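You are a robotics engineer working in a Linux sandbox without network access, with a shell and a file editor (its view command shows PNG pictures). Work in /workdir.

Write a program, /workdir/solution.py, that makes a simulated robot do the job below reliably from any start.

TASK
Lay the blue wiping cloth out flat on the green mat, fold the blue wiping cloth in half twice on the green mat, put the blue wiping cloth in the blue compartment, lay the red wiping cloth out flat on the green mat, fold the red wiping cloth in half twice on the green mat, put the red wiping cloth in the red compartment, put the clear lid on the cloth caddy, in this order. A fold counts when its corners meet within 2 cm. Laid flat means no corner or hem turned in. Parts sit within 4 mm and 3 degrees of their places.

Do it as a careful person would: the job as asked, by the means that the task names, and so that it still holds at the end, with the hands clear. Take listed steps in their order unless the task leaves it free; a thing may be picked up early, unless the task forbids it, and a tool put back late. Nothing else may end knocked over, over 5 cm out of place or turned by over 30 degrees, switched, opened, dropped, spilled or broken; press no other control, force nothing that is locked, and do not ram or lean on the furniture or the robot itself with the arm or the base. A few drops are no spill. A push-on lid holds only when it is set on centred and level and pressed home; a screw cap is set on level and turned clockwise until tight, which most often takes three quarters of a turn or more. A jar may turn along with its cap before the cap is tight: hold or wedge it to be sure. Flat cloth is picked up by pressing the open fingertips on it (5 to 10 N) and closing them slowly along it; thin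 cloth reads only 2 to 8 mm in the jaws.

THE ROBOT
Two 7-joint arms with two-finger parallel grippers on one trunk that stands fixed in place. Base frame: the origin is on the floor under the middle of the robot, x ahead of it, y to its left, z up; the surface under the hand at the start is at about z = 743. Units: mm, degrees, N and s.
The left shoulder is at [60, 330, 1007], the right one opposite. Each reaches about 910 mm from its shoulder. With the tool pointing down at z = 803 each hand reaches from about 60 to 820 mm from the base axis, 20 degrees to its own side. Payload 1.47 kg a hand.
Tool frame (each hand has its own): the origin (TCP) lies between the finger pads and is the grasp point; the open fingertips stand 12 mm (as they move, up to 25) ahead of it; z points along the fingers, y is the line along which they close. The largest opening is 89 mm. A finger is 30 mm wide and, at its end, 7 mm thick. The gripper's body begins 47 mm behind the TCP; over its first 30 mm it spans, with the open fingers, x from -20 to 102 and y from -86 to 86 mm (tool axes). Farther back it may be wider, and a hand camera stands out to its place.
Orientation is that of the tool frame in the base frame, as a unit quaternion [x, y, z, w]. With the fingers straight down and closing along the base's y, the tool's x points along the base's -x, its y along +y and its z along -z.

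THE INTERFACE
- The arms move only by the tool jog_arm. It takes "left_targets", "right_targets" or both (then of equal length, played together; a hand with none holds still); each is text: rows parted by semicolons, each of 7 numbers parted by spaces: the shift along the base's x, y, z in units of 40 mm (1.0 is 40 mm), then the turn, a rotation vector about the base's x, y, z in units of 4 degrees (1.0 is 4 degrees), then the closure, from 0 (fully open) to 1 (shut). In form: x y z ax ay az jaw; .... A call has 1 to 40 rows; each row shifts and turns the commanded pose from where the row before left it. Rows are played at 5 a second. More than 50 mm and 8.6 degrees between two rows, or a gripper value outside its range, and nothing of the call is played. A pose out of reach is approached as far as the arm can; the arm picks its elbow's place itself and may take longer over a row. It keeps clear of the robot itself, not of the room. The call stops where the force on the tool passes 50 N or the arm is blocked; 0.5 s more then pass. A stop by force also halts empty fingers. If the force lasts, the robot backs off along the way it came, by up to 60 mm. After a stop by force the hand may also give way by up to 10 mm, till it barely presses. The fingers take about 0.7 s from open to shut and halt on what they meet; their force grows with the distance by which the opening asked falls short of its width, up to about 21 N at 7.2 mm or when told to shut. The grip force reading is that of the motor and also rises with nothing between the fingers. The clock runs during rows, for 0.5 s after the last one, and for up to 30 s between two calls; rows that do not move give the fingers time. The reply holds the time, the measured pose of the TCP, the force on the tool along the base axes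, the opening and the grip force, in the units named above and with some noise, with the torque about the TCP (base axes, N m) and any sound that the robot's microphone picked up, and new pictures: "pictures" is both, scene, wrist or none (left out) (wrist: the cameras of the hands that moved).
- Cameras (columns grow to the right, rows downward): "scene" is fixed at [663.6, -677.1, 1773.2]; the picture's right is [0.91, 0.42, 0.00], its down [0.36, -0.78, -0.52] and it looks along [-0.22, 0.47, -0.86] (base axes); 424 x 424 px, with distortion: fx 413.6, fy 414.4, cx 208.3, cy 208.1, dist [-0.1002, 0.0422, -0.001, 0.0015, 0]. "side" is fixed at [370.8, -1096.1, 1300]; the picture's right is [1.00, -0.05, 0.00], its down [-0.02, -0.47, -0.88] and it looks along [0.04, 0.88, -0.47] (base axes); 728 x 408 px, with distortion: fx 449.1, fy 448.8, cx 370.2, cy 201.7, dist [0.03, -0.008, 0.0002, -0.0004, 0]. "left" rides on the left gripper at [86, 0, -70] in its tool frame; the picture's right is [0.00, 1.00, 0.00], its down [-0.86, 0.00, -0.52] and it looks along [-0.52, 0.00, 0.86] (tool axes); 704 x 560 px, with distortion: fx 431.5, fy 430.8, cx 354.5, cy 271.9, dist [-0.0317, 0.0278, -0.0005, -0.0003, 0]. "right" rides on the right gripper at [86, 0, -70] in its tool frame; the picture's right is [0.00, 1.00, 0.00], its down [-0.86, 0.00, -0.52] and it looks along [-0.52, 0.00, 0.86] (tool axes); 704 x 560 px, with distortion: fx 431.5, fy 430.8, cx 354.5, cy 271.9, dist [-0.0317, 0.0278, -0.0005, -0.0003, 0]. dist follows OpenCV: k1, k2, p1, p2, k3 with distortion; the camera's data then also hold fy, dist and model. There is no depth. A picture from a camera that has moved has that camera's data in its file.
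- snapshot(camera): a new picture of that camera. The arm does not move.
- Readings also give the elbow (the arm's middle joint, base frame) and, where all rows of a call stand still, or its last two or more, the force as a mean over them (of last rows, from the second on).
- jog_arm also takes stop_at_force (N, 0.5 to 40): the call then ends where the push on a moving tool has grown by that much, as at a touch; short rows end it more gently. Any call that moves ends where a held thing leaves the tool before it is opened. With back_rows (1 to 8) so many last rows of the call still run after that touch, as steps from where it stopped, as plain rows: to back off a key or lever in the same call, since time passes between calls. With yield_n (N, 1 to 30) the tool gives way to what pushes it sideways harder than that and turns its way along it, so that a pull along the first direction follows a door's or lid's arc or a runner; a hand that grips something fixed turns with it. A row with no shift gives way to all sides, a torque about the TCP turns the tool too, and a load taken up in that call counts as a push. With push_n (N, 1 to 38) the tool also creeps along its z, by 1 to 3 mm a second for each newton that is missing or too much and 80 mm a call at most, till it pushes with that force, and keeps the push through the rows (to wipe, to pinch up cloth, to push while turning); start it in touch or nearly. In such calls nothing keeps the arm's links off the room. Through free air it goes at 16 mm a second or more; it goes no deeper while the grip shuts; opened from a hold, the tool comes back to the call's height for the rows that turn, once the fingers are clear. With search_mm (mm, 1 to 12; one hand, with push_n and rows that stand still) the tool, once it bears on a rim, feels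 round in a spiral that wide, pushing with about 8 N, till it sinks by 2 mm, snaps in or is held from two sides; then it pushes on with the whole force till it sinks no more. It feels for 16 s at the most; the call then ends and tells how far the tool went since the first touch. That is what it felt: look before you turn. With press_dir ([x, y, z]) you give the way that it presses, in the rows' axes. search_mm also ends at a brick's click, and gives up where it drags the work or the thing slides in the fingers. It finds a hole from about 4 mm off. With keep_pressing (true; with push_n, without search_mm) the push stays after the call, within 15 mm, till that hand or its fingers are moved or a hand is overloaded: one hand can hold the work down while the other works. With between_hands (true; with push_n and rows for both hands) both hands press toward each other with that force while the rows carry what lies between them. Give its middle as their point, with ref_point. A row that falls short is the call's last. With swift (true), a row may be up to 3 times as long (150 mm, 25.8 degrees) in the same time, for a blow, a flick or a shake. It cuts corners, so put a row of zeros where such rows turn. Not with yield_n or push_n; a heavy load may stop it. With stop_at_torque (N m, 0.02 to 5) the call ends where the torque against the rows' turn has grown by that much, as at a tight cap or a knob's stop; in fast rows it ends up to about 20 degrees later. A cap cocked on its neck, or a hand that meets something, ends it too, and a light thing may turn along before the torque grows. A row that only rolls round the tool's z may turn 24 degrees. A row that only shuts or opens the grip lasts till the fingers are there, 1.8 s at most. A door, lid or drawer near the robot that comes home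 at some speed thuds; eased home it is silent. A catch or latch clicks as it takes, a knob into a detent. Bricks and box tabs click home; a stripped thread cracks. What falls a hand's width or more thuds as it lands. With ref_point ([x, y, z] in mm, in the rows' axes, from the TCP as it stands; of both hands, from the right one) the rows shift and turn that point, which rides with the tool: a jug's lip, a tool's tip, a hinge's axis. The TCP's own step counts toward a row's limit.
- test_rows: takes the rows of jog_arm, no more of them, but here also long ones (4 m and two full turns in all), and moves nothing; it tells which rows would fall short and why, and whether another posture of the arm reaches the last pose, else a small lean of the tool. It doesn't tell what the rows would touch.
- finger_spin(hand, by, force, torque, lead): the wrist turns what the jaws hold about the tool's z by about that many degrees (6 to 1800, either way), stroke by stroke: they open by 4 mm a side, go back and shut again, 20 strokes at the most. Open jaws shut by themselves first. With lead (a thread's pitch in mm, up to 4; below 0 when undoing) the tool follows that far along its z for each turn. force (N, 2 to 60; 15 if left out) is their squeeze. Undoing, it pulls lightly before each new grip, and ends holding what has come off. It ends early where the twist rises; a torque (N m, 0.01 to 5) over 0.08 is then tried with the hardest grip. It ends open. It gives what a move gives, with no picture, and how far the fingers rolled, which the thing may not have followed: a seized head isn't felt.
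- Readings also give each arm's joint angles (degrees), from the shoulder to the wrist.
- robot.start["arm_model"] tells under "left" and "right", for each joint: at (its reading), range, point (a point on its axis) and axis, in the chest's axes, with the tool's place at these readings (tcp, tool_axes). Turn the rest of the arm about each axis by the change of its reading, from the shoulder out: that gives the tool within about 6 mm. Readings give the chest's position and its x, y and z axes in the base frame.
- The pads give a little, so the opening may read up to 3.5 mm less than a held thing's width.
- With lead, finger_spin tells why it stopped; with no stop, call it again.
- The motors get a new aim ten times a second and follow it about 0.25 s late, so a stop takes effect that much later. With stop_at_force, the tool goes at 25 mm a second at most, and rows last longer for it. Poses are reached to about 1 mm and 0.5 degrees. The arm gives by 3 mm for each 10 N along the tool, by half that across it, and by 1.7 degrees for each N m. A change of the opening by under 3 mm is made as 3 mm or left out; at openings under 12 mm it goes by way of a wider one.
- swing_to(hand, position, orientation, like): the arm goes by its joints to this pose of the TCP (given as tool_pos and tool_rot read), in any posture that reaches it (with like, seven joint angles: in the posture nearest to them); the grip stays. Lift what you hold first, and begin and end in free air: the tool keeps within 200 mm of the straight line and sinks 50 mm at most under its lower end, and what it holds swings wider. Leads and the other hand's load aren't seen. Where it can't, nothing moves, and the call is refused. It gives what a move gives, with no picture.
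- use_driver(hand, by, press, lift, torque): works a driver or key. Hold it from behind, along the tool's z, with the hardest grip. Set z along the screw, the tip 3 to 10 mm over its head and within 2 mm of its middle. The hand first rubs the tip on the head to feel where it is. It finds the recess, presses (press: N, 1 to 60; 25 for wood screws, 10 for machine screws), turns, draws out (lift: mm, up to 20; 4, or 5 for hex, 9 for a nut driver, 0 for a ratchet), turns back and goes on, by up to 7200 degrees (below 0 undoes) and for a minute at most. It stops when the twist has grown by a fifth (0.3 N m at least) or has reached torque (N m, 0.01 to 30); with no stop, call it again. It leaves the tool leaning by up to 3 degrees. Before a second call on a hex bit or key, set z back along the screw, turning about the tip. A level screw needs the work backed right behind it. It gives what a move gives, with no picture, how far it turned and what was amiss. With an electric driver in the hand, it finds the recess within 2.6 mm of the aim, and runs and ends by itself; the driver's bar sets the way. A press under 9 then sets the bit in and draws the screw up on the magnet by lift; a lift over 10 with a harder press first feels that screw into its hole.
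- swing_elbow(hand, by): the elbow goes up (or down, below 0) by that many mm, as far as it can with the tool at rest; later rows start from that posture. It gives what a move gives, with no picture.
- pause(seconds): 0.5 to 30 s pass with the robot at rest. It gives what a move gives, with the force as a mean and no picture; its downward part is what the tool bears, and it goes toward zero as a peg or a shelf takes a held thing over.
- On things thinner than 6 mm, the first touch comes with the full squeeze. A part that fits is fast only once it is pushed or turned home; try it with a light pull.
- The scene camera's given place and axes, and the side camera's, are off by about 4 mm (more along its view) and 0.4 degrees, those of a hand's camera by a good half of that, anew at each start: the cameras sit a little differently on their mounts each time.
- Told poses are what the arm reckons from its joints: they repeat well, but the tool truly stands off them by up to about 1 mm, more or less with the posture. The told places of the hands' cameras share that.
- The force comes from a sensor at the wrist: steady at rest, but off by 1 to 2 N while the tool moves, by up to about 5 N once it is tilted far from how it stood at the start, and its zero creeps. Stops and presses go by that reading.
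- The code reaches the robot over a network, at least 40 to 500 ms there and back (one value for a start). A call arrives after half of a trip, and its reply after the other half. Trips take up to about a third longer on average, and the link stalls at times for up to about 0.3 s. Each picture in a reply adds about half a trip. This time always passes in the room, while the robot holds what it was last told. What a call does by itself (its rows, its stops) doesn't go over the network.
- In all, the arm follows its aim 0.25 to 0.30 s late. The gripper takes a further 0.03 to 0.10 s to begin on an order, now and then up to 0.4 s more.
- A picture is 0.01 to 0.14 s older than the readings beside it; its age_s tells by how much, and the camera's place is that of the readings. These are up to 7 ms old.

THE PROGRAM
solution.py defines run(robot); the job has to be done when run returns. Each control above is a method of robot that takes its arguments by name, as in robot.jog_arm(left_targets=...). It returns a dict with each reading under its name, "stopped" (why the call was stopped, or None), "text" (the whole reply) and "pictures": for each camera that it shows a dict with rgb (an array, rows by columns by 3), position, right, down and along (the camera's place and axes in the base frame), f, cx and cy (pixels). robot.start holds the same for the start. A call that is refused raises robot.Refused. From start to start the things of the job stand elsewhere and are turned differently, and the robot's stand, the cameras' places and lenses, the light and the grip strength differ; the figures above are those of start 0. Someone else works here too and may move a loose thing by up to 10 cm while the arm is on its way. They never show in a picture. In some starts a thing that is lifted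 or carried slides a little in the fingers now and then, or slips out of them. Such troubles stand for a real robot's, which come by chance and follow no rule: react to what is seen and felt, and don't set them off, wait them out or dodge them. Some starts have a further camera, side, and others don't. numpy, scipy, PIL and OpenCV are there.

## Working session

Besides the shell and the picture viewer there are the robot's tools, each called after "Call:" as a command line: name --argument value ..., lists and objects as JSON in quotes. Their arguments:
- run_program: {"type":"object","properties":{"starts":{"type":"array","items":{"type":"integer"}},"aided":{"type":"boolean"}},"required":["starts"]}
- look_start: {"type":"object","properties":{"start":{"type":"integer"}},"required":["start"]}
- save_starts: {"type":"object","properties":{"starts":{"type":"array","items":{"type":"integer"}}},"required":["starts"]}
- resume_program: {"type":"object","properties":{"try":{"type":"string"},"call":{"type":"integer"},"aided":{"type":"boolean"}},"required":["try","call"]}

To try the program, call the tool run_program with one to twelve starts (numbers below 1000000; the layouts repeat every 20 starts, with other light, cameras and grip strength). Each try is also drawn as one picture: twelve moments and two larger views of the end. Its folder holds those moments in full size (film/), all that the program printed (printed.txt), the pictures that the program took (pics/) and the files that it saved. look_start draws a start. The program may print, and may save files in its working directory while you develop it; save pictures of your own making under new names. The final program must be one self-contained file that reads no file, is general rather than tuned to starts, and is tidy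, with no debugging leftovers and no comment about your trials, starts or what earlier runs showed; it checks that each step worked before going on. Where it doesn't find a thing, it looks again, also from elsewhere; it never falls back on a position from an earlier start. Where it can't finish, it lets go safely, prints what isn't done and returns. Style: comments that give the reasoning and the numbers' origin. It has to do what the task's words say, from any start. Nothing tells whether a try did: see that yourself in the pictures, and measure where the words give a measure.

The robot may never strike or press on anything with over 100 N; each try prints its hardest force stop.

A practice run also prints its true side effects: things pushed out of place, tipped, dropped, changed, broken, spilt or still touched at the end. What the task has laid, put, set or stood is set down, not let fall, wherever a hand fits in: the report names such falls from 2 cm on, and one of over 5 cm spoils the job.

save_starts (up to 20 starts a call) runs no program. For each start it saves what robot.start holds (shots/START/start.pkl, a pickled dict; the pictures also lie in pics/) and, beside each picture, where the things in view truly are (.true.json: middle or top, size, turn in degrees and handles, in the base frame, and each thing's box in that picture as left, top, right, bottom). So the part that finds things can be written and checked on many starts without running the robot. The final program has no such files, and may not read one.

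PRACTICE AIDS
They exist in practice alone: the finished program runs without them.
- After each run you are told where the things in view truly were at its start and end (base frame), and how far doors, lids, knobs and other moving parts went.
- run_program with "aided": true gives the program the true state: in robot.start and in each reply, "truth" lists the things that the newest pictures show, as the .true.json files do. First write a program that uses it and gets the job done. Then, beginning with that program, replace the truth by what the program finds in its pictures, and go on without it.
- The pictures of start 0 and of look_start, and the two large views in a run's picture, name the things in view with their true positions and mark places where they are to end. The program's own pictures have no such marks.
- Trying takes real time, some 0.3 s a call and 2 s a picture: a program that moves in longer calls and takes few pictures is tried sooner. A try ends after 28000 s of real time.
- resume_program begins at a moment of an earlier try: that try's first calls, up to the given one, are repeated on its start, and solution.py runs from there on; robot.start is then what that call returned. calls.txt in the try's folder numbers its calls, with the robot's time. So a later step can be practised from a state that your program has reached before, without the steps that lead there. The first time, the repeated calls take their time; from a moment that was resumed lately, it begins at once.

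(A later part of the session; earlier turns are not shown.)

View /workdir/ov0.png

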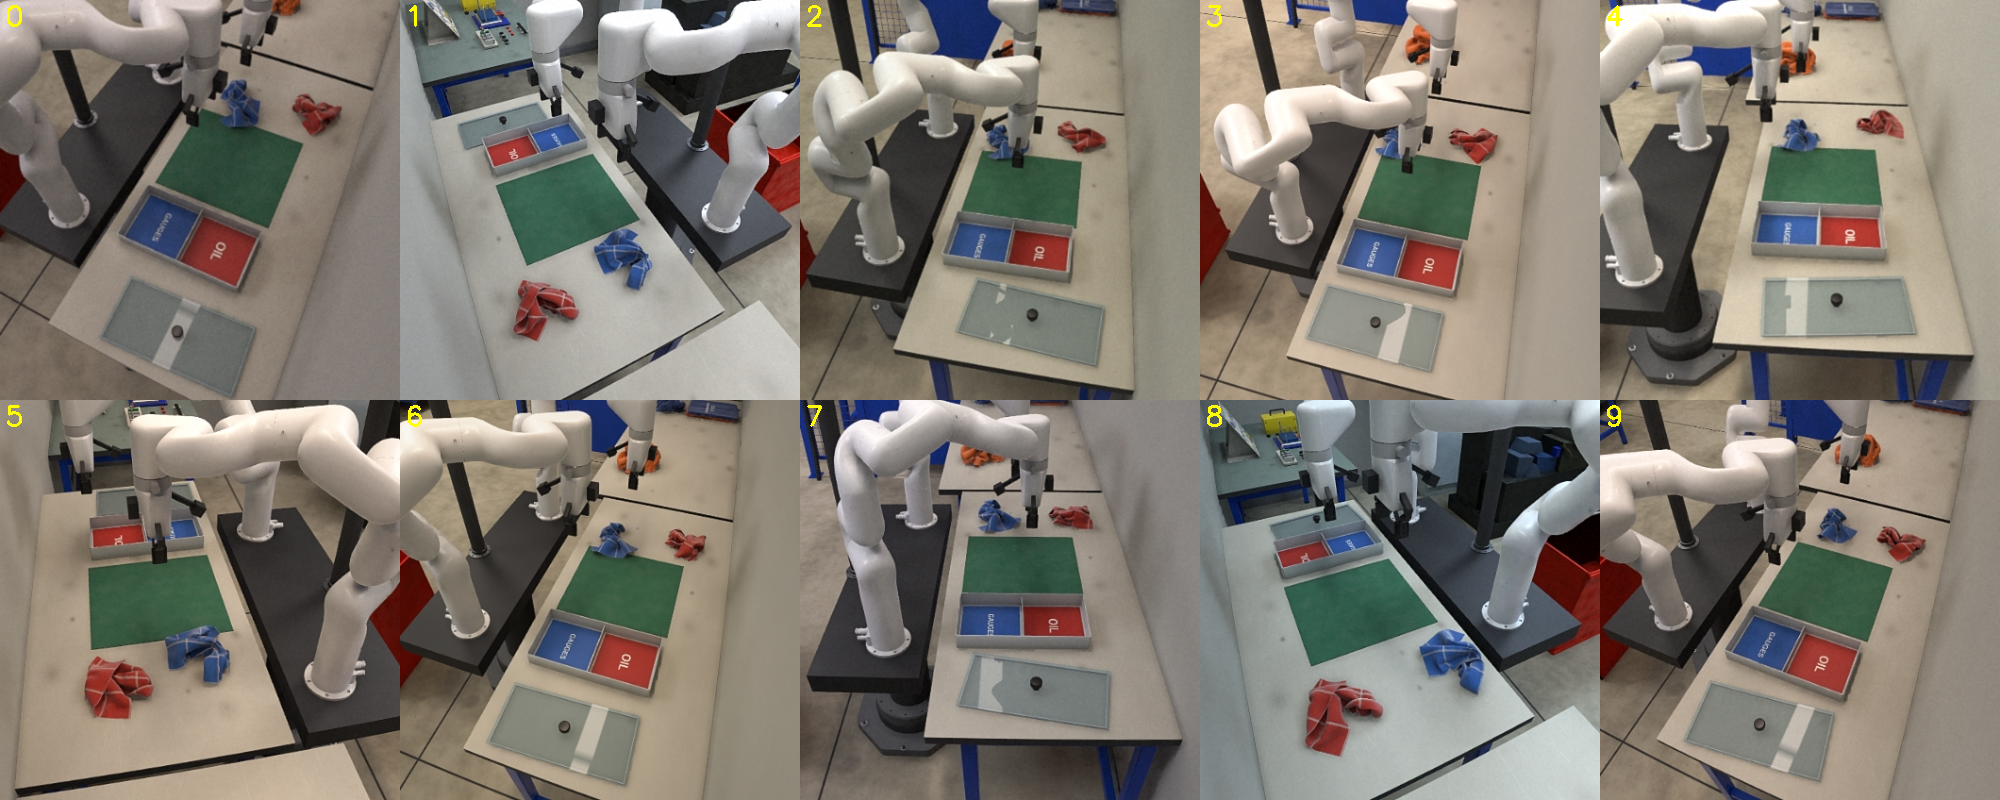

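View /workdir/ov1.png

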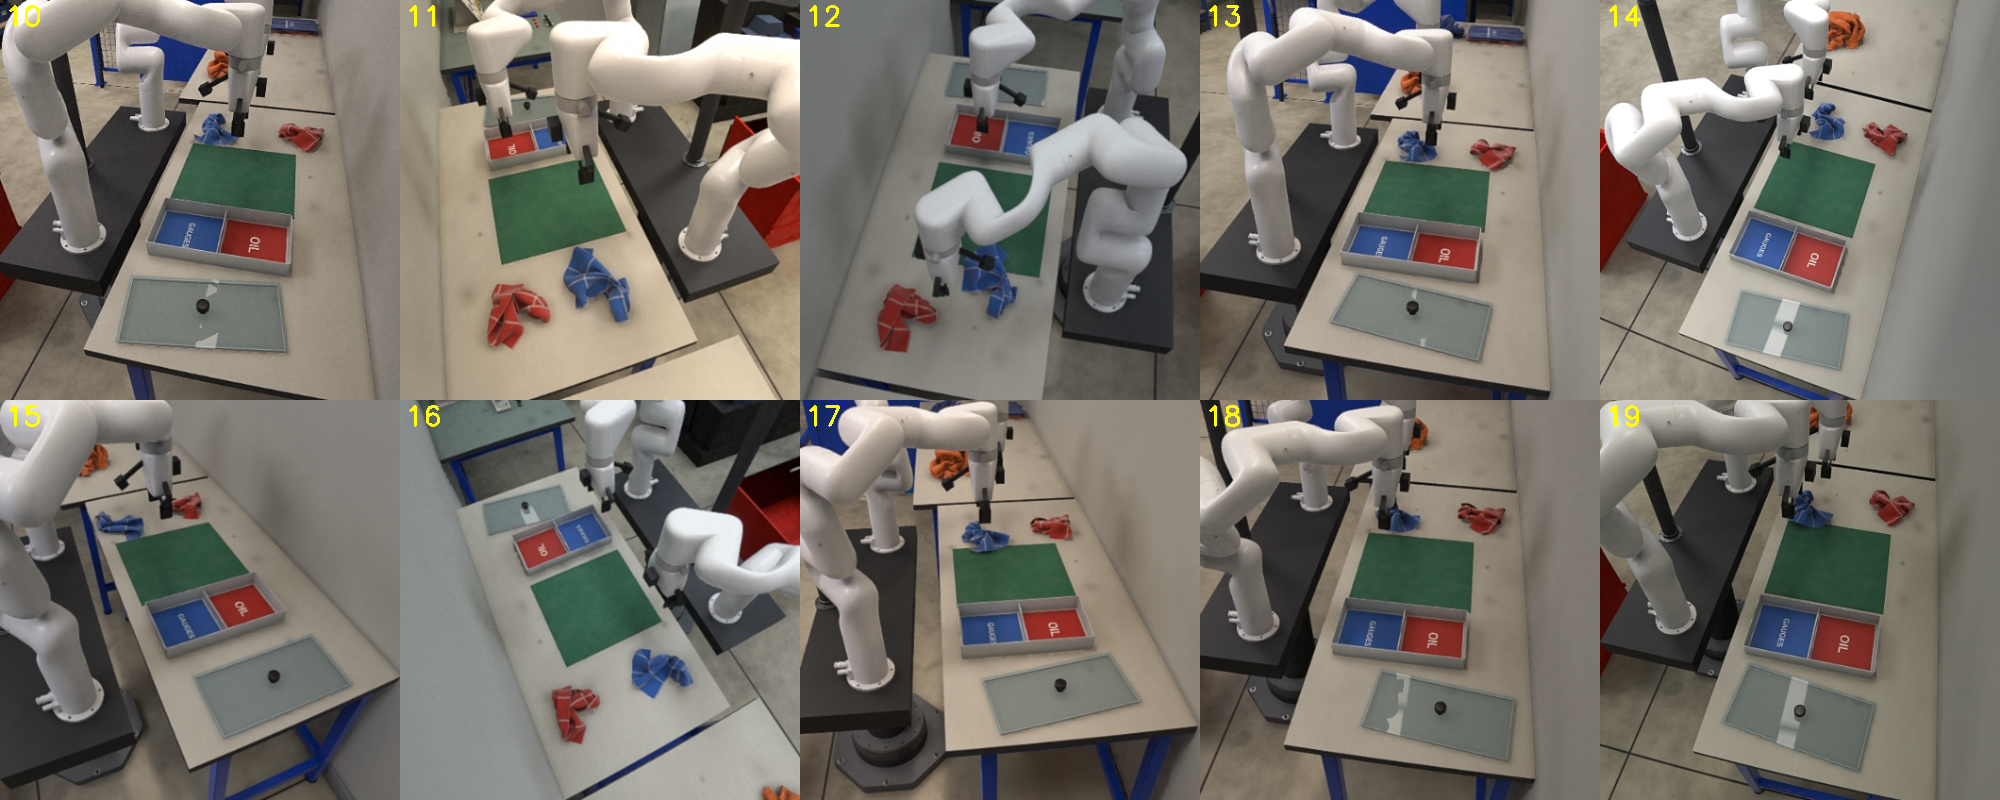

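```bash
mkdir -p /workdir/dev && cd /workdir/dev && cat > base.py <<'EOF'
import time
import numpy as np
import cv2
from scipy.spatial.transform import Rotation as Rot

DOWN = np.array([[-1., 0, 0], [0, 1, 0], [0, 0, -1]])
def ori(yaw=0., pitch=0., roll=0.):
    return Rot.from_euler('z', yaw, degrees=True).as_matrix() @ DOWN @ Rot.from_euler('YX', [pitch, roll], degrees=True).as_matrix()

class Bot:
    def __init__(s, robot):
        s.r = robot; s.last = robot.start; s.jaw = {}
        for h in ('left', 'right'):
            s.jaw[h] = 0. if s.last[h + '_grip_width'] > 80 else (1. if s.last[h + '_grip_width'] < 12 else 1 - s.last[h + '_grip_width'] / 89)
        s.t0 = time.time(); s.truth = robot.start.get('truth')
    def pos(s, h): return np.array(s.last[h + '_tool_pos'], float)
    def rot(s, h): return Rot.from_quat(s.last[h + '_tool_rot']).as_matrix()
    def take(s, r):
        s.last = {**s.last, **r}
        if r.get('truth'): s.truth = r['truth']
        return r
    def rows(s, h, poses):
        p, R = s.pos(h), s.rot(h); out = []
        for q, Q, j in poses:
            d = (q - p) / 40; a = Rot.from_matrix(Q @ R.T).as_rotvec(degrees=True) / 4
            out.append(' '.join('%.4f' % v for v in (*d, *a, j))); p, R = q, Q
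        return ';'.join(out)
    def go(s, tg, speed=40., n=None, hold=0, **kw):
        tg = {h: (s.pos(h) if t[0] is None else np.array(t[0], float), s.rot(h) if len(t) < 2 or t[1] is None else t[1], s.jaw[h] if len(t) < 3 else t[2]) for h, t in tg.items()}
        k = 1
        for h, (p, R, j) in tg.items():
            k = max(k, np.linalg.norm(p - s.pos(h)) / speed, np.degrees(Rot.from_matrix(R @ s.rot(h).T).magnitude()) / 8)
        k = max(int(np.ceil(k)), n or 1)
        args = {}
        for h, (p, R, j) in tg.items():
            p0, R0, j0 = s.pos(h), s.rot(h), s.jaw[h]; rv = Rot.from_matrix(R @ R0.T).as_rotvec()
            ps = [(p0 + (p - p0) * u, Rot.from_rotvec(rv * u).as_matrix() @ R0, j0 + (j - j0) * u) for u in np.arange(1, k + 1) / k]
            args[h + '_targets'] = s.rows(h, ps + [ps[-1]] * hold); s.jaw[h] = j
        r = s.take(s.r.jog_arm(**args, **kw))
        s.show(tg, r)
        return r
    def show(s, hs, r):
        for h in hs:
            print('%5.1f %5.1f %s' % (time.time() - s.t0, r['time_s'], h[0]), r[h + '_tool_pos'], 'F', r[h + '_contact_force'], 'w', r[h + '_grip_width'], 'g', r[h + '_grip_force'], r['stopped'] or '')
    def snap(s, cam):
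        r = s.take(s.r.snapshot(camera=cam))
        return r['pictures'][cam]
    def thing(s, name):
        T = s.truth['things'] if isinstance(s.truth, dict) else s.truth
        return next((t for t in T if t['name'] == name), None)
EOF
cat > mk.sh <<'EOF'
#!/bin/bash
cat /workdir/dev/base.py "$@" > /workdir/solution.py
EOF
chmod +x mk.sh
cat > e1.py <<'EOF'

def run(robot):
    import os
    print(os.getcwd(), os.listdir('.'), os.path.exists('/workdir/dev'))
    b = Bot(robot)
    c = b.thing('blue wiping cloth'); print(c)
    R = ori(0, 31)
    print(R[:, 2], R @ np.array([-.52, 0, .86]))
    cam = np.array([c['centre'][0] + 20, c['centre'][1], 743 + 280.])
    r = b.go({'left': (cam - R @ [86, 0, -70], R)})
    print(r['text'])
    b.snap('left'); print(time.time() - b.t0)
    c2 = b.thing('red wiping cloth')
    cam = np.array([c2['centre'][0] + 20, c2['centre'][1], 743 + 280.])
    b.go({'left': (cam - R @ [86, 0, -70], R)}, pictures='wrist')
    k = np.array(c['own_corners'][0]); cen = np.array(c['centre'])
    d = (cen - k)[:2]; d /= np.linalg.norm(d)
    p = k[:2] + 20 * d
    b.go({'left': ([*p, 820], ori(0), 0.5)}, pictures='wrist')
    b.go({'left': ([*p, 775], ori(0))})
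    r = b.go({'left': ([*p, 750], ori(0))}, speed=3, stop_at_force=4)
    print(r['text'])
    r = b.go({'left': (None, None, 1.)}, n=10, push_n=7, pictures='wrist')
    print(r['text'])
    b.go({'left': ([*p, 850], ori(0))}, pictures='wrist')
    b.go({'left': ([440, 150, 1220], ori(0))}, hold=4, pictures='both')
    b.snap('side')
    print(b.thing('blue wiping cloth'))
    r = robot.test_rows(left_targets='0 0 -5 0 0 0 1; 0 0 0 0 0 -22.5 1'); print(r)
EOF
./mk.sh e1.py
```

```text
(no output)
```

Call:
run_program --starts '[0]' --aided true

```text
start 0: the program ran to its end; ended at 22 s after 11 calls; force stops 0; side effects: wiper blue is still touched; picture: runs/002_start0/film.png
truly, at the start (base frame, mm): blue wiping cloth middle [359.0, 297.0, 758.0], its own corners [[318.0, 390.0, 741.0], [330.0, 300.0, 741.0], [330.0, 194.0, 744.0], [427.0, 345.0, 742.0]], 29% lying open; green mat top [439.0, 45.0, 743.0], turned -90.0 degrees; blue compartment top [343.0, -260.0, 744.0], turned -90.0 degrees; red wiping cloth middle [624.0, 358.0, 760.0], its own corners [[542.0, 401.0, 756.0], [606.0, 356.0, 743.0], [594.0, 309.0, 741.0], [680.0, 435.0, 741.0]], 25% lying open; red compartment top [524.0, -260.0, 744.0], turned -90.0 degrees; clear lid middle [522.0, -513.0, 758.0], turned -87.0 degrees; cloth caddy middle [434.0, -260.0, 765.0], turned -90.0 degrees
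truly, at the end (base frame, mm): blue wiping cloth middle [458.0, 144.0, 1087.0], its own corners [[433.0, 162.0, 1187.0], [536.0, 121.0, 1090.0], [483.0, 158.0, 917.0], [443.0, 99.0, 995.0]], 9% lying open; green mat top [439.0, 45.0, 743.0], turned -90.0 degrees; blue compartment top [343.0, -260.0, 744.0], turned -90.0 degrees; red wiping cloth middle [624.0, 358.0, 760.0], its own corners [[542.0, 401.0, 756.0], [606.0, 356.0, 743.0], [594.0, 309.0, 741.0], [680.0, 435.0, 741.0]], 25% lying open; red compartment top [524.0, -260.0, 744.0], turned -90.0 degrees; clear lid middle [522.0, -513.0, 758.0], turned -87.0 degrees; cloth caddy middle [434.0, -260.0, 765.0], turned -90.0 degrees
0, 0.0]
right_contact_force: [0.3, -0.1, -0.1]
right_mean force: [0.1, -0.07, 0.03]
right_torque: [0.01, 0.05, 0.02]
right_grip_width: 88.8
right_grip_force: 0.0
right_joint angles: [40.6, -12.8, -2.2, 111.3, -0.5, 81.5, -141.4]
right_elbow: [51.1, -339.8, 1303.9]
left joints allow a turn about the tool's z of: [40.0, -350.0]
chest position: [-0.3, -0.2, 1007.0]
chest axes: [[1.0, 0.0, 0.0001], [0.0, 1.0, 0.0001], [-0.0001, -0.0001, 1.0]]
 50.7  17.9 l [326.0, 371.4, 847.5] F [-0.1, 0.1, -0.2] w 5.3 g 21.2 
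 66.4  21.8 l [439.6, 150.2, 1219.2] F [-0.1, 0.1, -0.1] w 5.3 g 20.8 
{'name': 'blue wiping cloth', 'centre': [459.0, 141.0, 1087.0], 'corners': [[438.0, 98.0, 996.0], [535.0, 116.0, 1090.0], [502.0, 183.0, 1001.0], [411.0, 154.0, 957.0]], 'top_z': 1218.0, 'own_corners': [[433.0, 162.0, 1187.0], [535.0, 116.0, 1090.0], [487.0, 146.0, 917.0], [438.0, 98.0, 996.0]], 'lies_open': 0.1}
{'stopped': None, 'text': 'left hand would fall short: row 2 (row 2: joint 7 at its end (1 is at the shoulder); short by 1.0 mm and 7.0 degrees; another posture of the arm reaches the last pose)', 'left hand would fall short': 'row 2 (row 2: joint 7 at its end (1 is at the shoulder); short by 1.0 mm and 7.0 degrees; another posture of the arm reaches the last pose)', 'truth': [{'name': 'blue wiping cloth', 'centre': [458.0, 144.0, 1087.0], 'corners': [[442.0, 100.0, 996.0], [536.0, 120.0, 1090.0], [498.0, 190.0, 1002.0], [408.0, 157.0, 958.0]], 'top_z': 1218.0, 'own_corners': [[433.0, 162.0, 1187.0], [536.0, 120.0, 1090.0], [484.0, 155.0, 917.0], [442.0, 100.0, 996.0]], 'lies_open': 0.09}, {'name': 'green mat', 'top': [439.0, 45.0, 743.0], 'size': [350.0, 380.0], 'yaw': -90.0}, {'name': 'blue compartment', 'top': [343.0, -260.0, 744.0], 'size': [176.0, 176.0], 'yaw': -90.0}, {'name': 'red wiping cloth', 'centre': [624.0, 358.0, 760.0], 'corners': [[641.0, 262.0, 743.0], [708.0, 406.0, 759.0], [680.0, 435.0, 741.0], [543.0, 354.0, 753.0]], 'top_z': 797.0, 'own_corners': [[542.0, 401.0, 756.0], [606.0, 356.0, 743.0], [594.0, 309.0, 741.0], [680.0, 435.0, 741.0]], 'lies_open': 0.25}, {'name': 'red compartment', 'top': [524.0, -260.0, 744.0], 'size': [176.0, 176.0], 'yaw': -90.0}, {'name': 'clear lid', 'centre': [522.0, -513.0, 758.0], 'size': [184.0, 366.0, 37.0], 'yaw': -87.0, 'tilt': 0, 'foot_top_z':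 [740.0, 777.0]}, {'name': 'cloth caddy', 'centre': [434.0, -260.0, 765.0], 'size': [184.0, 366.0, 50.0], 'yaw': -90.0, 'tilt': 0, 'foot_top_z': [740.0, 790.0]}], 'pictures': {}}
```

```bash
cd /workdir/runs/002_start0; ls . pics film; cat calls.txt | cut -c1-150; grep -v -E '^(right_|chest|left_)' printed.txt | cut -c1-250 | head -40
```

```text
.:
calls.txt
film
film.png
pics
printed.txt
solution.py

film:
00_0s.png
01_0s.png
02_7s.png
03_7s.png
04_7s.png
05_17s.png
06_17s.png
07_22s.png
08_22s.png
09_22s.png
10_22s.png
11_22s.png

pics:
000_left.json
000_left.png
000_right.json
000_right.png
000_scene.json
000_scene.png
000_side.json
000_side.png
002_left.json
002_left.png
003_left.json
003_left.png
004_left.json
004_left.png
008_left.json
008_left.png
010_left.json
010_left.png
011_left.json
011_left.png
011_scene.json
011_scene.png
012_side.json
012_side.png
1 1.6 s jog_arm
2 1.7 s snapshot
3 3.8 s jog_arm
4 6.5 s jog_arm
5 7.6 s jog_arm
6 8.9 s jog_arm
7 16.7 s jog_arm
8 17.9 s jog_arm
9 21.8 s jog_arm
10 21.9 s snapshot
11 22.0 s test_rows
/workdir/runs/002_start0 ['.link', 'solution.py', 'printed.txt', 'pics'] True
{'name': 'blue wiping cloth', 'centre': [359.0, 297.0, 758.0], 'corners': [[330.0, 194.0, 744.0], [455.0, 228.0, 745.0], [356.0, 387.0, 746.0], [318.0, 390.0, 741.0]], 'top_z': 799.0, 'own_corners': [[318.0, 390.0, 741.0], [330.0, 300.0, 741.0], [330
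[-0.51503807  0.         -0.8571673 ] [ 0.00279425  0.         -1.00498368]
  1.2   1.6 l [416.4, 297.0, 918.9] F [-0.5, -0.4, 0.2] w 88.8 g 0.1 
time_s: 1.6
left joints allow a turn about the tool's z of: [70.0, -350.0]
2.776169776916504
  6.0   3.8 l [625.5, 345.3, 918.4] F [0.1, -0.8, -0.2] w 88.8 g 0.1 
  9.9   6.5 l [325.9, 371.5, 820.2] F [-0.2, 0.4, 0.0] w 43.9 g 0.0 
 12.6   7.6 l [325.9, 371.6, 774.1] F [0.0, 0.2, 0.7] w 43.9 g 0.2 
 15.7   8.9 l [325.9, 371.9, 770.6] F [0.2, 0.0, 1.4] w 44.4 g 0.1 stopped in row 4 (left hand): the force on the tool changed by as much as was asked; the commanded pose now lies on the row's line, as far along as the tool got
time_s: 8.9
left joints allow a turn about the tool's z of: [40.0, -350.0]
stopped in row 4 (left hand): the force on the tool changed by as much as was asked; the commanded pose now lies on the row's line, as far along as the tool got
 43.4  16.7 l [326.4, 372.0, 769.5] F [0.6, 0.5, 6.0] w 6.4 g 8.4 
time_s: 16.7
left joints allow a turn about the tool's z of: [40.0, -350.0]
 50.7  17.9 l [326.0, 371.4, 847.5] F [-0.1, 0.1, -0.2] w 5.3 g 21.2 
 66.4  21.8 l [439.6, 150.2, 1219.2] F [-0.1, 0.1, -0.1] w 5.3 g 20.8 
{'name': 'blue wiping cloth', 'centre': [459.0, 141.0, 1087.0], 'corners': [[438.0, 98.0, 996.0], [535.0, 116.0, 1090.0], [502.0, 183.0, 1001.0], [411.0, 154.0, 957.0]], 'top_z': 1218.0, 'own_corners': [[433.0, 162.0, 1187.0], [535.0, 116.0, 1090.0],
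{'stopped': None, 'text': 'left hand would fall short: row 2 (row 2: joint 7 at its end (1 is at the shoulder); short by 1.0 mm and 7.0 degrees; another posture of the arm reaches the last pose)', 'left hand would fall short': 'row 2 (row 2: joint 7 
```

View /workdir/runs/002_start0/film.png

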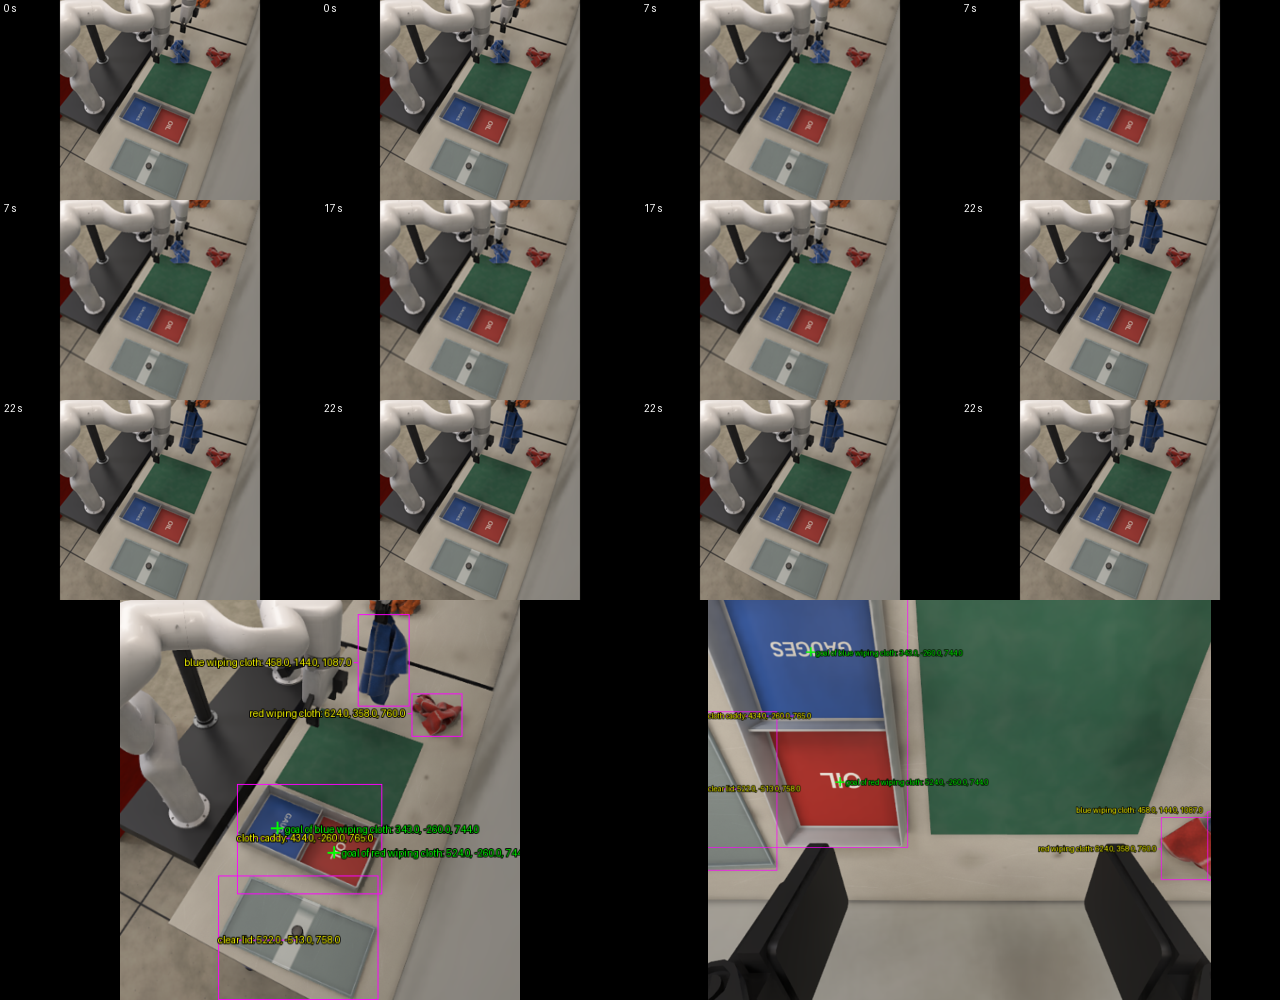

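```bash
cd /workdir/dev; cat > tile.py <<'EOF'
#!/usr/bin/env python3
import sys, cv2, numpy as np, os
# usage: tile.py cols width files...
cols, w = int(sys.argv[1]), int(sys.argv[2]); ims = []
for f in sys.argv[3:]:
    im = cv2.imread(f); h = int(w * 0.8)
    k = min(w / im.shape[1], h / im.shape[0]); im = cv2.resize(im, None, fx=k, fy=k, interpolation=cv2.INTER_AREA if k < 1 else cv2.INTER_CUBIC)
    o = np.zeros((h, w, 3), np.uint8); o[:im.shape[0], :im.shape[1]] = im[:h, :w]
    cv2.putText(o, os.path.basename(f)[:-4], (4, 14), 0, 0.45, (0, 255, 255), 1); ims.append(o)
while len(ims) % cols: ims.append(np.zeros_like(ims[0]))
cv2.imwrite('/workdir/t.png', np.vstack([np.hstack(ims[i:i + cols]) for i in range(0, len(ims), cols)]))
EOF
chmod +x tile.py; cd ../runs/002_start0/pics; ../../../dev/tile.py 2 704 002_left.png 003_left.png 008_left.png 012_side.png
```

```text
(no output)
```

View /workdir/t.png

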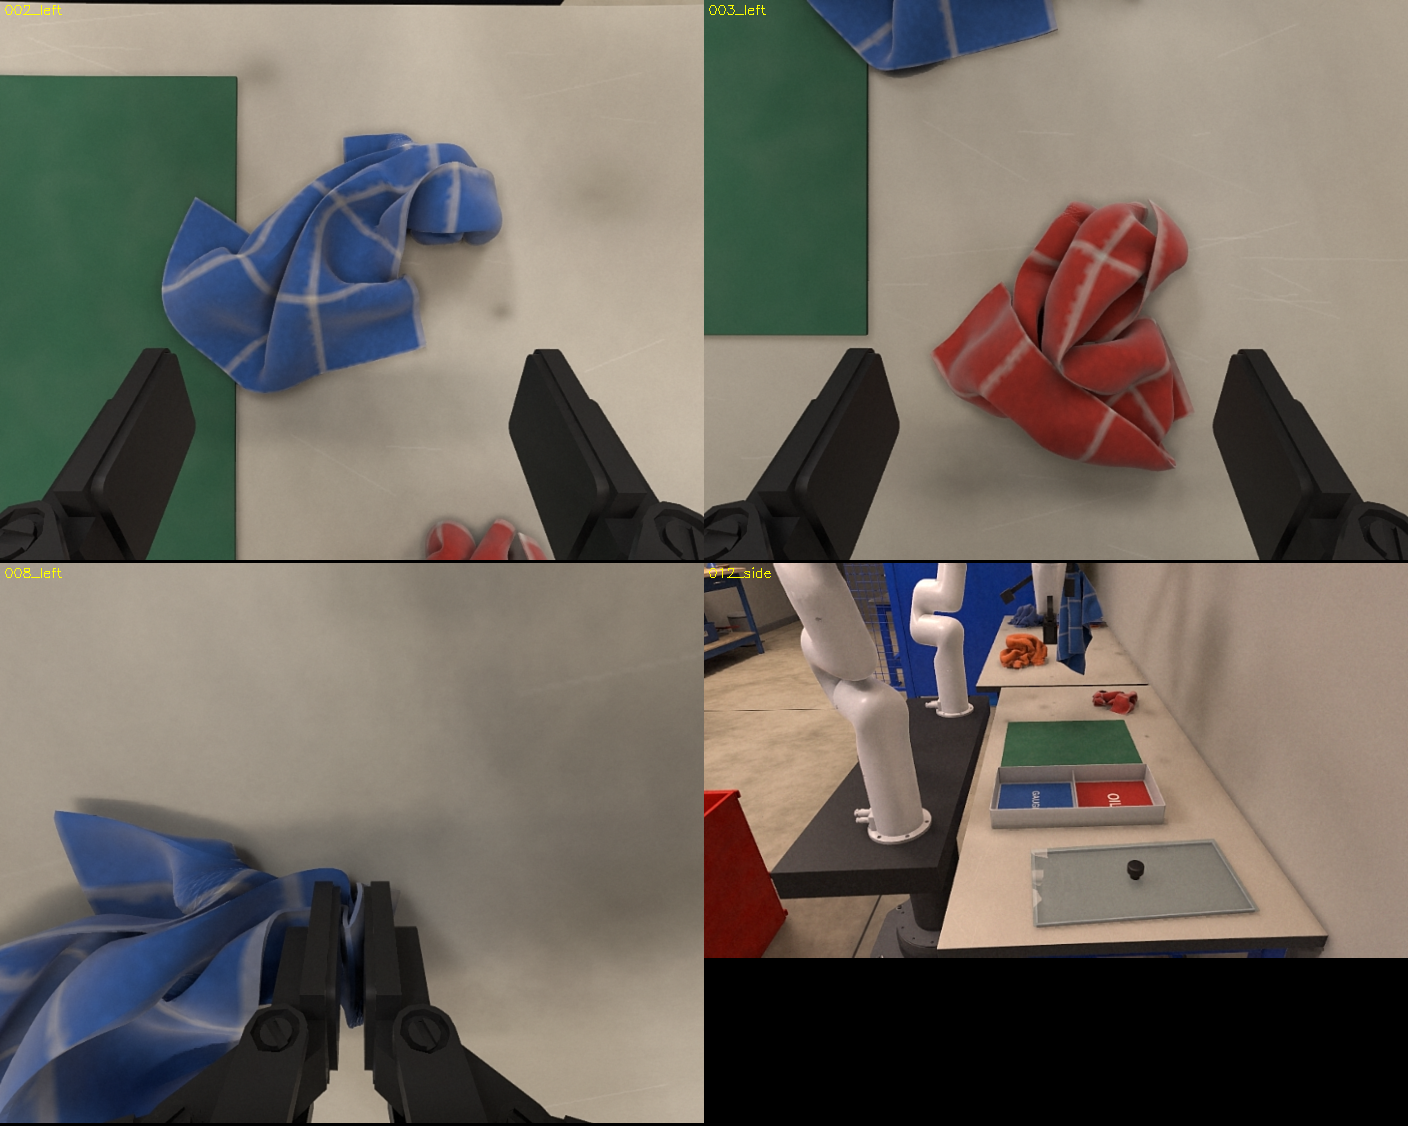

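```bash
cd /workdir/dev && cat > base.py <<'EOF'
import time
import numpy as np
import cv2
from scipy.spatial.transform import Rotation as Rot

DOWN = np.array([[-1., 0, 0], [0, 1, 0], [0, 0, -1]])
HANDS = ('left', 'right')
def ori(yaw=0., pitch=0., roll=0.):
    return Rot.from_euler('z', yaw, degrees=True).as_matrix() @ DOWN @ Rot.from_euler('YX', [pitch, roll], degrees=True).as_matrix()
def unit(v):
    v = np.asarray(v, float); return v / max(np.linalg.norm(v), 1e-9)
def tip_len(w):
    return 12 + np.sqrt(55 ** 2 - (35.5 - (89 - w) / 2) ** 2) - 42
def yaw_of(h, xdir):
    y = np.degrees(np.arctan2(-xdir[1], -xdir[0])); mid = 130 if h == 'left' else -130
    return mid + (y - mid + 180) % 360 - 180
TIP = 24.5

class Bot:
    """pose = [x, y, z of the shut fingertips, yaw, pitch, roll, opening]"""
    def __init__(s, robot, yaws=None):
        s.r = robot; s.last = dict(robot.start); s.cmd = {}; s.t0 = time.time(); s.truth = robot.start.get('truth'); s.quiet = False
        for h in HANDS:
            w = s.last[h + '_grip_width']
            s.cmd[h] = np.array([0, 0, 0, 0, 0, 0, 89 if w > 85 else (0 if w < 13 else w)], float)
            j = s.last[h + '_joint angles']
            s.cmd[h][3] = (j[6] + 135) * (1 if h == 'left' else -1)
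            s.sync(h)
    def sync(s, h):
        R = Rot.from_quat(s.last[h + '_tool_rot']).as_matrix()
        a, p, r = Rot.from_matrix(DOWN.T @ R).as_euler('ZYX', degrees=True)
        c = s.cmd[h]; F = np.array(s.last[h + '_contact_force'])
        c[:3] = np.array(s.last[h + '_tool_pos']) + R[:, 2] * TIP - 0.15 * (F + R[:, 2] * (F @ R[:, 2]))
        c[3] = c[3] + (-a - c[3] + 180) % 360 - 180; c[4] = p; c[5] = r
    def tip(s, h):
        return np.array(s.last[h + '_tool_pos']) + Rot.from_quat(s.last[h + '_tool_rot']).as_matrix()[:, 2] * TIP
    def take(s, r):
        s.last.update(r)
        if r.get('truth'): s.truth = r['truth']
        return r
    def pose(s, h, xy=None, z=None, yaw=None, pitch=None, roll=None, w=None, by=None, frm=None):
        c = np.array(s.cmd[h] if frm is None else frm, float)
        if xy is not None: c[:len(xy)] = xy
        for i, v in ((2, z), (3, yaw), (4, pitch), (5, roll), (6, w)):
            if v is not None: c[i] = v
        if by is not None: c[:3] += by
        return c
    def text(s, h, poses):
        out = []; c = s.cmd[h]; R = ori(*c[3:6]); p = c[:3] - R[:, 2] * TIP
        for c in poses:
            Q = ori(*c[3:6]); q = c[:3] - Q[:, 2] * TIP
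            out.append(' '.join('%.4f' % v for v in (*((q - p) / 40), *(Rot.from_matrix(Q @ R.T).as_rotvec(degrees=True) / 4), np.clip(1 - c[6] / 89, 0, 1)))); p, R = q, Q
        return ';'.join(out)
    def go(s, speed=44., n=1, hold=0, left=None, right=None, **kw):
        ways = {h: np.atleast_2d(np.array(w, float)) for h, w in (('left', left), ('right', right)) if w is not None}
        rows = {h: [] for h in ways}; at = {h: s.cmd[h] for h in ways}
        for i in range(max(len(w) for w in ways.values())):
            to = {h: w[min(i, len(w) - 1)] for h, w in ways.items()}
            k = max(max(np.linalg.norm((to[h] - at[h])[:3]) / speed, np.linalg.norm((to[h] - at[h])[3:6]) / 8) for h in ways)
            k = max(n, int(np.ceil(k - 1e-6)))
            for h in ways: rows[h] += [at[h] + (to[h] - at[h]) * u / k for u in range(1, k + 1)]
            at = to
        for h in ways: rows[h] += [at[h]] * hold
        N = len(next(iter(rows.values())))
        for i in range(0, N, 40):
            r = s.take(s.r.jog_arm(**{h + '_targets': s.text(h, rows[h][i:i + 40]) for h in ways}, **kw))
            for h in ways:
                s.cmd[h] = rows[h][i:i + 40][-1].copy()
                if r['stopped'] or 'push_n' in kw or np.linalg.norm(s.tip(h) - s.cmd[h][:3]) > 5: s.sync(h)
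            if r['stopped']: break
        if not s.quiet:
            print('%4.0f %5.1f' % (time.time() - s.t0, r['time_s']), *['%s %s y%.0f F%s w%.1f' % (h[0], np.round(s.tip(h), 1), s.cmd[h][3], r[h + '_contact_force'], r[h + '_grip_width']) for h in ways], (r['stopped'] or '')[:60], r.get('left hand would fall short', ''))
        return r
    def one(s, h, speed=44., n=1, hold=0, opts={}, **kw):
        return s.go(speed, n, hold, **{h: s.pose(h, **kw)}, **opts)
    def snap(s, cam):
        return s.take(s.r.snapshot(camera=cam))['pictures'][cam]
    def thing(s, name):
        return next((t for t in s.truth if t['name'] == name), None)
    def corners(s, name='blue'):
        return np.array(s.thing(name + ' wiping cloth')['own_corners'])
    def report(s, name='blue'):
        t = s.thing(name + ' wiping cloth'); print('TRUE', np.array(t['own_corners'], int).tolist(), t['lies_open'], 'top', t['top_z'])
    def look_pose(s, h, xy, height=330, yaw=0, w=89):
        R = ori(yaw, 31.2)
        return np.array([*(np.array([*xy, 743 + height]) - R @ [86, 0, -70 - TIP]), yaw, 31.2, 0, w])
    def pinch(s, tg, w=30, press=6, z0=743):
        """tg: hand -> (xy, yaw)"""
        s.go(**{h: [s.pose(h, xy, z0 + 50, y, 0, 0, w), s.pose(h, xy, z0 + 8, y, 0, 0, w)] for h, (xy, y) in tg.items()})
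        for h in tg:
            s.one(h, speed=2.5, z=z0 - 6, opts=dict(stop_at_force=3))
        s.go(hold=1, **{h: s.pose(h, by=[0, 0, -0.3 * (press - s.last[h + '_contact_force'][2])]) for h in tg})
        s.go(n=5, hold=2, **{h: s.pose(h, w=0) for h in tg})
EOF
cat > e2.py <<'EOF'

def run(robot):
    b = Bot(robot)
    K = b.corners()
    e, f = unit([.26, -.97]), unit([-.99, -.1])
    b.go(right=b.pose('right', (400, -100), 950, -150))
    b.pinch({'left': (K[3, :2] + 17 * e + 12 * f, yaw_of('left', e))}, z0=740)
    b.one('left', by=[20, 60, 70], opts=dict(pictures='wrist'))
    K = b.corners(); b.report()
    e, f = unit([.95, -.3]), unit([.54, .84])
    b.one('right', xy=(330, 100), z=900, yaw=-197)
    b.pinch({'right': (K[2, :2] + 17 * e + 12 * f, yaw_of('right', e))})
    b.go(left=b.pose('left', by=[0, 0, 60]), right=b.pose('right', by=[0, 0, 80]))
    b.go(left=b.pose('left', (560, 45 + 120), 1100, 90), right=b.pose('right', (560, 45 - 120), 1100, -90), pictures='both')
    b.report()
    b.go(speed=2, left=b.pose('left', by=[0, 40, 0]), right=b.pose('right', by=[0, -40, 0]), stop_at_force=3)
    b.snap('side'); b.report()
    b.go(left=b.pose('left', by=[0, -2, 0]), right=b.pose('right', by=[0, 2, 0]))
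    way = [(620, 1070), (590, 1000), (500, 900), (380, 790), (320, 755), (295, 748)]
    b.go(speed=30, **{h: [b.pose(h, (x, b.cmd[h][1]), z) for x, z in way] for h in HANDS}, pictures='both')
    b.report()
    b.go(n=3, **{h: b.pose(h, w=35) for h in HANDS})
    b.go(**{h: b.pose(h, by=[0, 0, 100]) for h in HANDS})
    b.go(left=b.pose('left', (400, 330), 950), right=b.look_pose('right', (460, 45), 380), pictures='both')
    b.report()
EOF
./mk.sh e2.py
```

```text
(no output)
```

Call:
run_program --starts '[0]' --aided true

```text
start 0: the program ran to its end; ended at 57 s after 20 calls; force stops 0; side effects: none; picture: runs/003_start0/film.png
truly, at the start (base frame, mm): blue wiping cloth middle [359.0, 297.0, 758.0], its own corners [[318.0, 390.0, 741.0], [330.0, 300.0, 741.0], [330.0, 194.0, 744.0], [427.0, 345.0, 742.0]], 29% lying open; green mat top [439.0, 45.0, 743.0], turned -90.0 degrees; blue compartment top [343.0, -260.0, 744.0], turned -90.0 degrees; red wiping cloth middle [624.0, 358.0, 760.0], its own corners [[542.0, 401.0, 756.0], [606.0, 356.0, 743.0], [594.0, 309.0, 741.0], [680.0, 435.0, 741.0]], 25% lying open; red compartment top [524.0, -260.0, 744.0], turned -90.0 degrees; clear lid middle [522.0, -513.0, 758.0], turned -87.0 degrees; cloth caddy middle [434.0, -260.0, 765.0], turned -90.0 degrees
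truly, at the end (base frame, mm): blue wiping cloth middle [363.0, 291.0, 756.0], its own corners [[314.0, 384.0, 742.0], [331.0, 298.0, 741.0], [329.0, 182.0, 744.0], [460.0, 335.0, 744.0]], 33% lying open; green mat top [439.0, 45.0, 743.0], turned -90.0 degrees; blue compartment top [343.0, -260.0, 744.0], turned -90.0 degrees; red wiping cloth middle [624.0, 358.0, 760.0], its own corners [[542.0, 401.0, 756.0], [606.0, 356.0, 743.0], [594.0, 309.0, 741.0], [680.0, 435.0, 741.0]], 25% lying open; red compartment top [524.0, -260.0, 744.0], turned -90.0 degrees; clear lid middle [522.0, -513.0, 758.0], turned -87.0 degrees; cloth caddy middle [434.0, -260.0, 765.0], turned -90.0 degrees
   4   4.4 r [ 399.7 -100.1  950.5] y-150 F[-0.2, 0.0, 0.2] w88.8  
   9   8.3 l [418.2 327.7 748.3] y105 F[-0.2, 0.2, 0.3] w29.7  
  14   9.8 l [418.3 327.8 742.9] y105 F[0.0, 0.0, 1.4] w29.7 stopped in row 4 (left hand): the force on the tool changed  
  16  10.8 l [418.6 327.8 742.6] y105 F[-0.8, 0.8, 4.0] w29.9  
  40  18.1 l [419.1 327.1 742.1] y105 F[-0.9, -0.3, 2.8] w0.0  
  45  19.2 l [439.2 387.2 811.2] y105 F[0.2, -0.1, 0.1] w0.0  
TRUE [[318, 387, 741], [330, 300, 741], [330, 194, 744], [447, 346, 743]] 0.32 top 799.0
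  47  21.1 r [329.1  99.7 900.7] y-197 F[-0.2, 0.2, 0.3] w88.8  
  51  22.8 r [351.3 198.8 751.7] y-198 F[0.2, 0.0, 0.2] w30.4  
  57  24.5 r [352.9 198.9 744.8] y-197 F[0.4, 0.3, 1.5] w30.4 stopped in row 6 (right hand): the force on the tool changed 
  61  25.5 r [352.6 199.1 744.5] y-197 F[0.7, -0.5, 3.1] w30.4  
  87  33.3 r [352.9 199.1 744.7] y-197 F[0.1, 0.1, 3.8] w6.4  
  92  34.8 l [439.2 387.8 871.5] y105 F[-0.2, -0.1, -0.1] w0.0 r [352.1 198.8 822.9] y-197 F[0.0, 0.4, 0.2] w0.0  
 100  39.0 l [ 561.   164.7 1099.7] y90 F[-0.6, -0.1, -0.4] w0.0 r [ 559.2  -75.2 1100.1] y-90 F[-0.3, 0.0, 0.5] w0.0  
TRUE [[314, 384, 742], [331, 298, 741], [329, 182, 744], [460, 335, 744]] 0.33 top 797.0
 106  43.7 l [ 561.2  204.3 1099.5] y90 F[-0.5, -0.1, -0.5] w0.0 r [ 559.7 -114.7 1100.4] y-90 F[-0.2, 0.4, 0.4] w0.0  
TRUE [[314, 384, 742], [331, 298, 741], [329, 182, 744], [460, 335, 744]] 0.33 top 797.0
 109  45.4 l [ 560.8  203.2 1099.6] y90 F[-0.2, 0.1, -0.1] w0.0 r [ 559.1 -113.7 1100.5] y-90 F[-0.2, 0.0, 0.1] w0.0  
 120  50.1 l [296.  203.6 747.2] y90 F[-0.1, 0.0, -0.2] w0.0 r [ 294.  -114.   748.2] y-90 F[0.0, -0.1, 0.3] w0.0  
TRUE [[314, 384, 742], [331, 298, 741], [329, 182, 744], [460, 335, 744]] 0.33 top 797.0
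 122  52.0 l [295.8 203.2 747.1] y90 F[-0.1, 0.0, -0.1] w34.7 r [ 294.8 -113.1  748.2] y-90 F[-0.2, -0.1, 0.2] w34.7  
 124  53.2 l [295.7 203.2 847.9] y90 F[0.1, 0.0, 0.1] w34.7 r [ 294.9 -113.8  848.4] y-90 F[-0.2, 0.0, 0.1] w34.7  
 130  56.5 l [401.9 330.7 949.5] y90 F[-0.2, -0.2, 0.0] w34.7 r [480.5  41.6 995.2] y-2 F[0.1, -0.2, 0.9] w88.8  
TRUE [[314, 384, 742], [331, 298, 741], [329, 182, 744], [460, 335, 744]] 0.33 top 797.0
```

```bash
cd /workdir/runs/003_start0; ls pics | grep png | tr '\n' ' '; ls film | tr '\n' ' '; cd pics; ../../../dev/tile.py 2 560 $(ls 0*_left.png | sed -n 2p) ../../002_start0/pics/004_left.png
```

```text
000_left.png 000_right.png 000_scene.png 000_side.png 008_left.png 017_left.png 017_right.png 017_scene.png 019_side.png 022_left.png 022_right.png 022_scene.png 025_left.png 025_right.png 025_scene.png 00_0s.png 01_8s.png 02_18s.png 03_18s.png 04_24s.png 05_33s.png 06_39s.png 07_45s.png 08_50s.png 09_50s.png 10_57s.png 11_57s.png 
```

View /workdir/t.png

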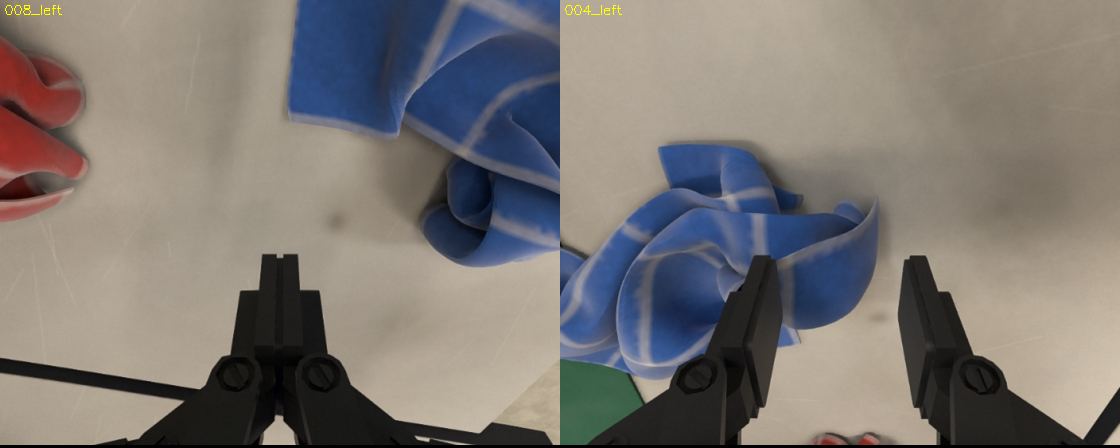

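```bash
cd /workdir/dev && python3 - <<'EOF'
s=open('base.py').read()
i=s.index("    def pinch(")
s=s[:i]+'''    def pinch(s, tg, w=32, press=7, z0=743):
        """tg: hand -> (xy, yaw)"""
        q = s.quiet; s.quiet = True
        s.go(**{h: [s.pose(h, xy, z0 + 50, y, 0, 0, w), s.pose(h, xy, z0 + 6, y, 0, 0, w)] for h, (xy, y) in tg.items()})
        for h in tg:
            s.one(h, speed=2.5, z=z0 - 6, opts=dict(stop_at_force=3))
        s.go(**{h: s.pose(h, by=[0, 0, -0.3 * (press - s.last[h + '_contact_force'][2])]) for h in tg})
        f = [s.last[h + '_contact_force'][2] for h in tg]; t = s.last['time_s']
        ws = list(np.linspace(w, 13, 4)[1:]) + [0]
        s.go(hold=1, **{h: [s.pose(h, w=v, by=[0, 0, -0.1 * (i + 1)]) for i, v in enumerate(ws)] for h in tg})
        w1 = [s.last[h + '_grip_width'] for h in tg]; f1 = [s.last[h + '_contact_force'][2] for h in tg]; t = s.last['time_s'] - t; z = [s.tip(h)[2].round(1) for h in tg]
        s.go(speed=10, **{h: s.pose(h, by=[0, 0, 20]) for h in tg})
        w2 = [s.last[h + '_grip_width'] for h in tg]
        print('pinch', list(tg), 'F', f, f1, 'z', np.array(z), 'w', w1, w2, 't %.1f' % t)
        s.quiet = q
        return min(w2) > 1
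'''
open('base.py','w').write(s)
s=open('e2.py').read()
s=s.replace("b.pinch({'left': (K[3, :2] + 17 * e + 12 * f, yaw_of('left', e))}, z0=740)","if not b.pinch({'left': (K[3, :2] + 18 * e + 23 * f, yaw_of('left', e))}, z0=740): return")
s=s.replace("b.pinch({'right': (K[2, :2] + 17 * e + 12 * f, yaw_of('right', e))})","if not b.pinch({'right': (K[2, :2] + 18 * e + 23 * f, yaw_of('right', e))}): return")
s=s.replace("b = Bot(robot)","b = Bot(robot); b.quiet = True").replace("    b.go(speed=2,","    b.quiet = False\n    b.go(speed=2,").replace("    way =","    b.quiet = True\n    way =")
open('e2.py','w').write(s)
EOF
./mk.sh e2.py
```

```text
(no output)
```

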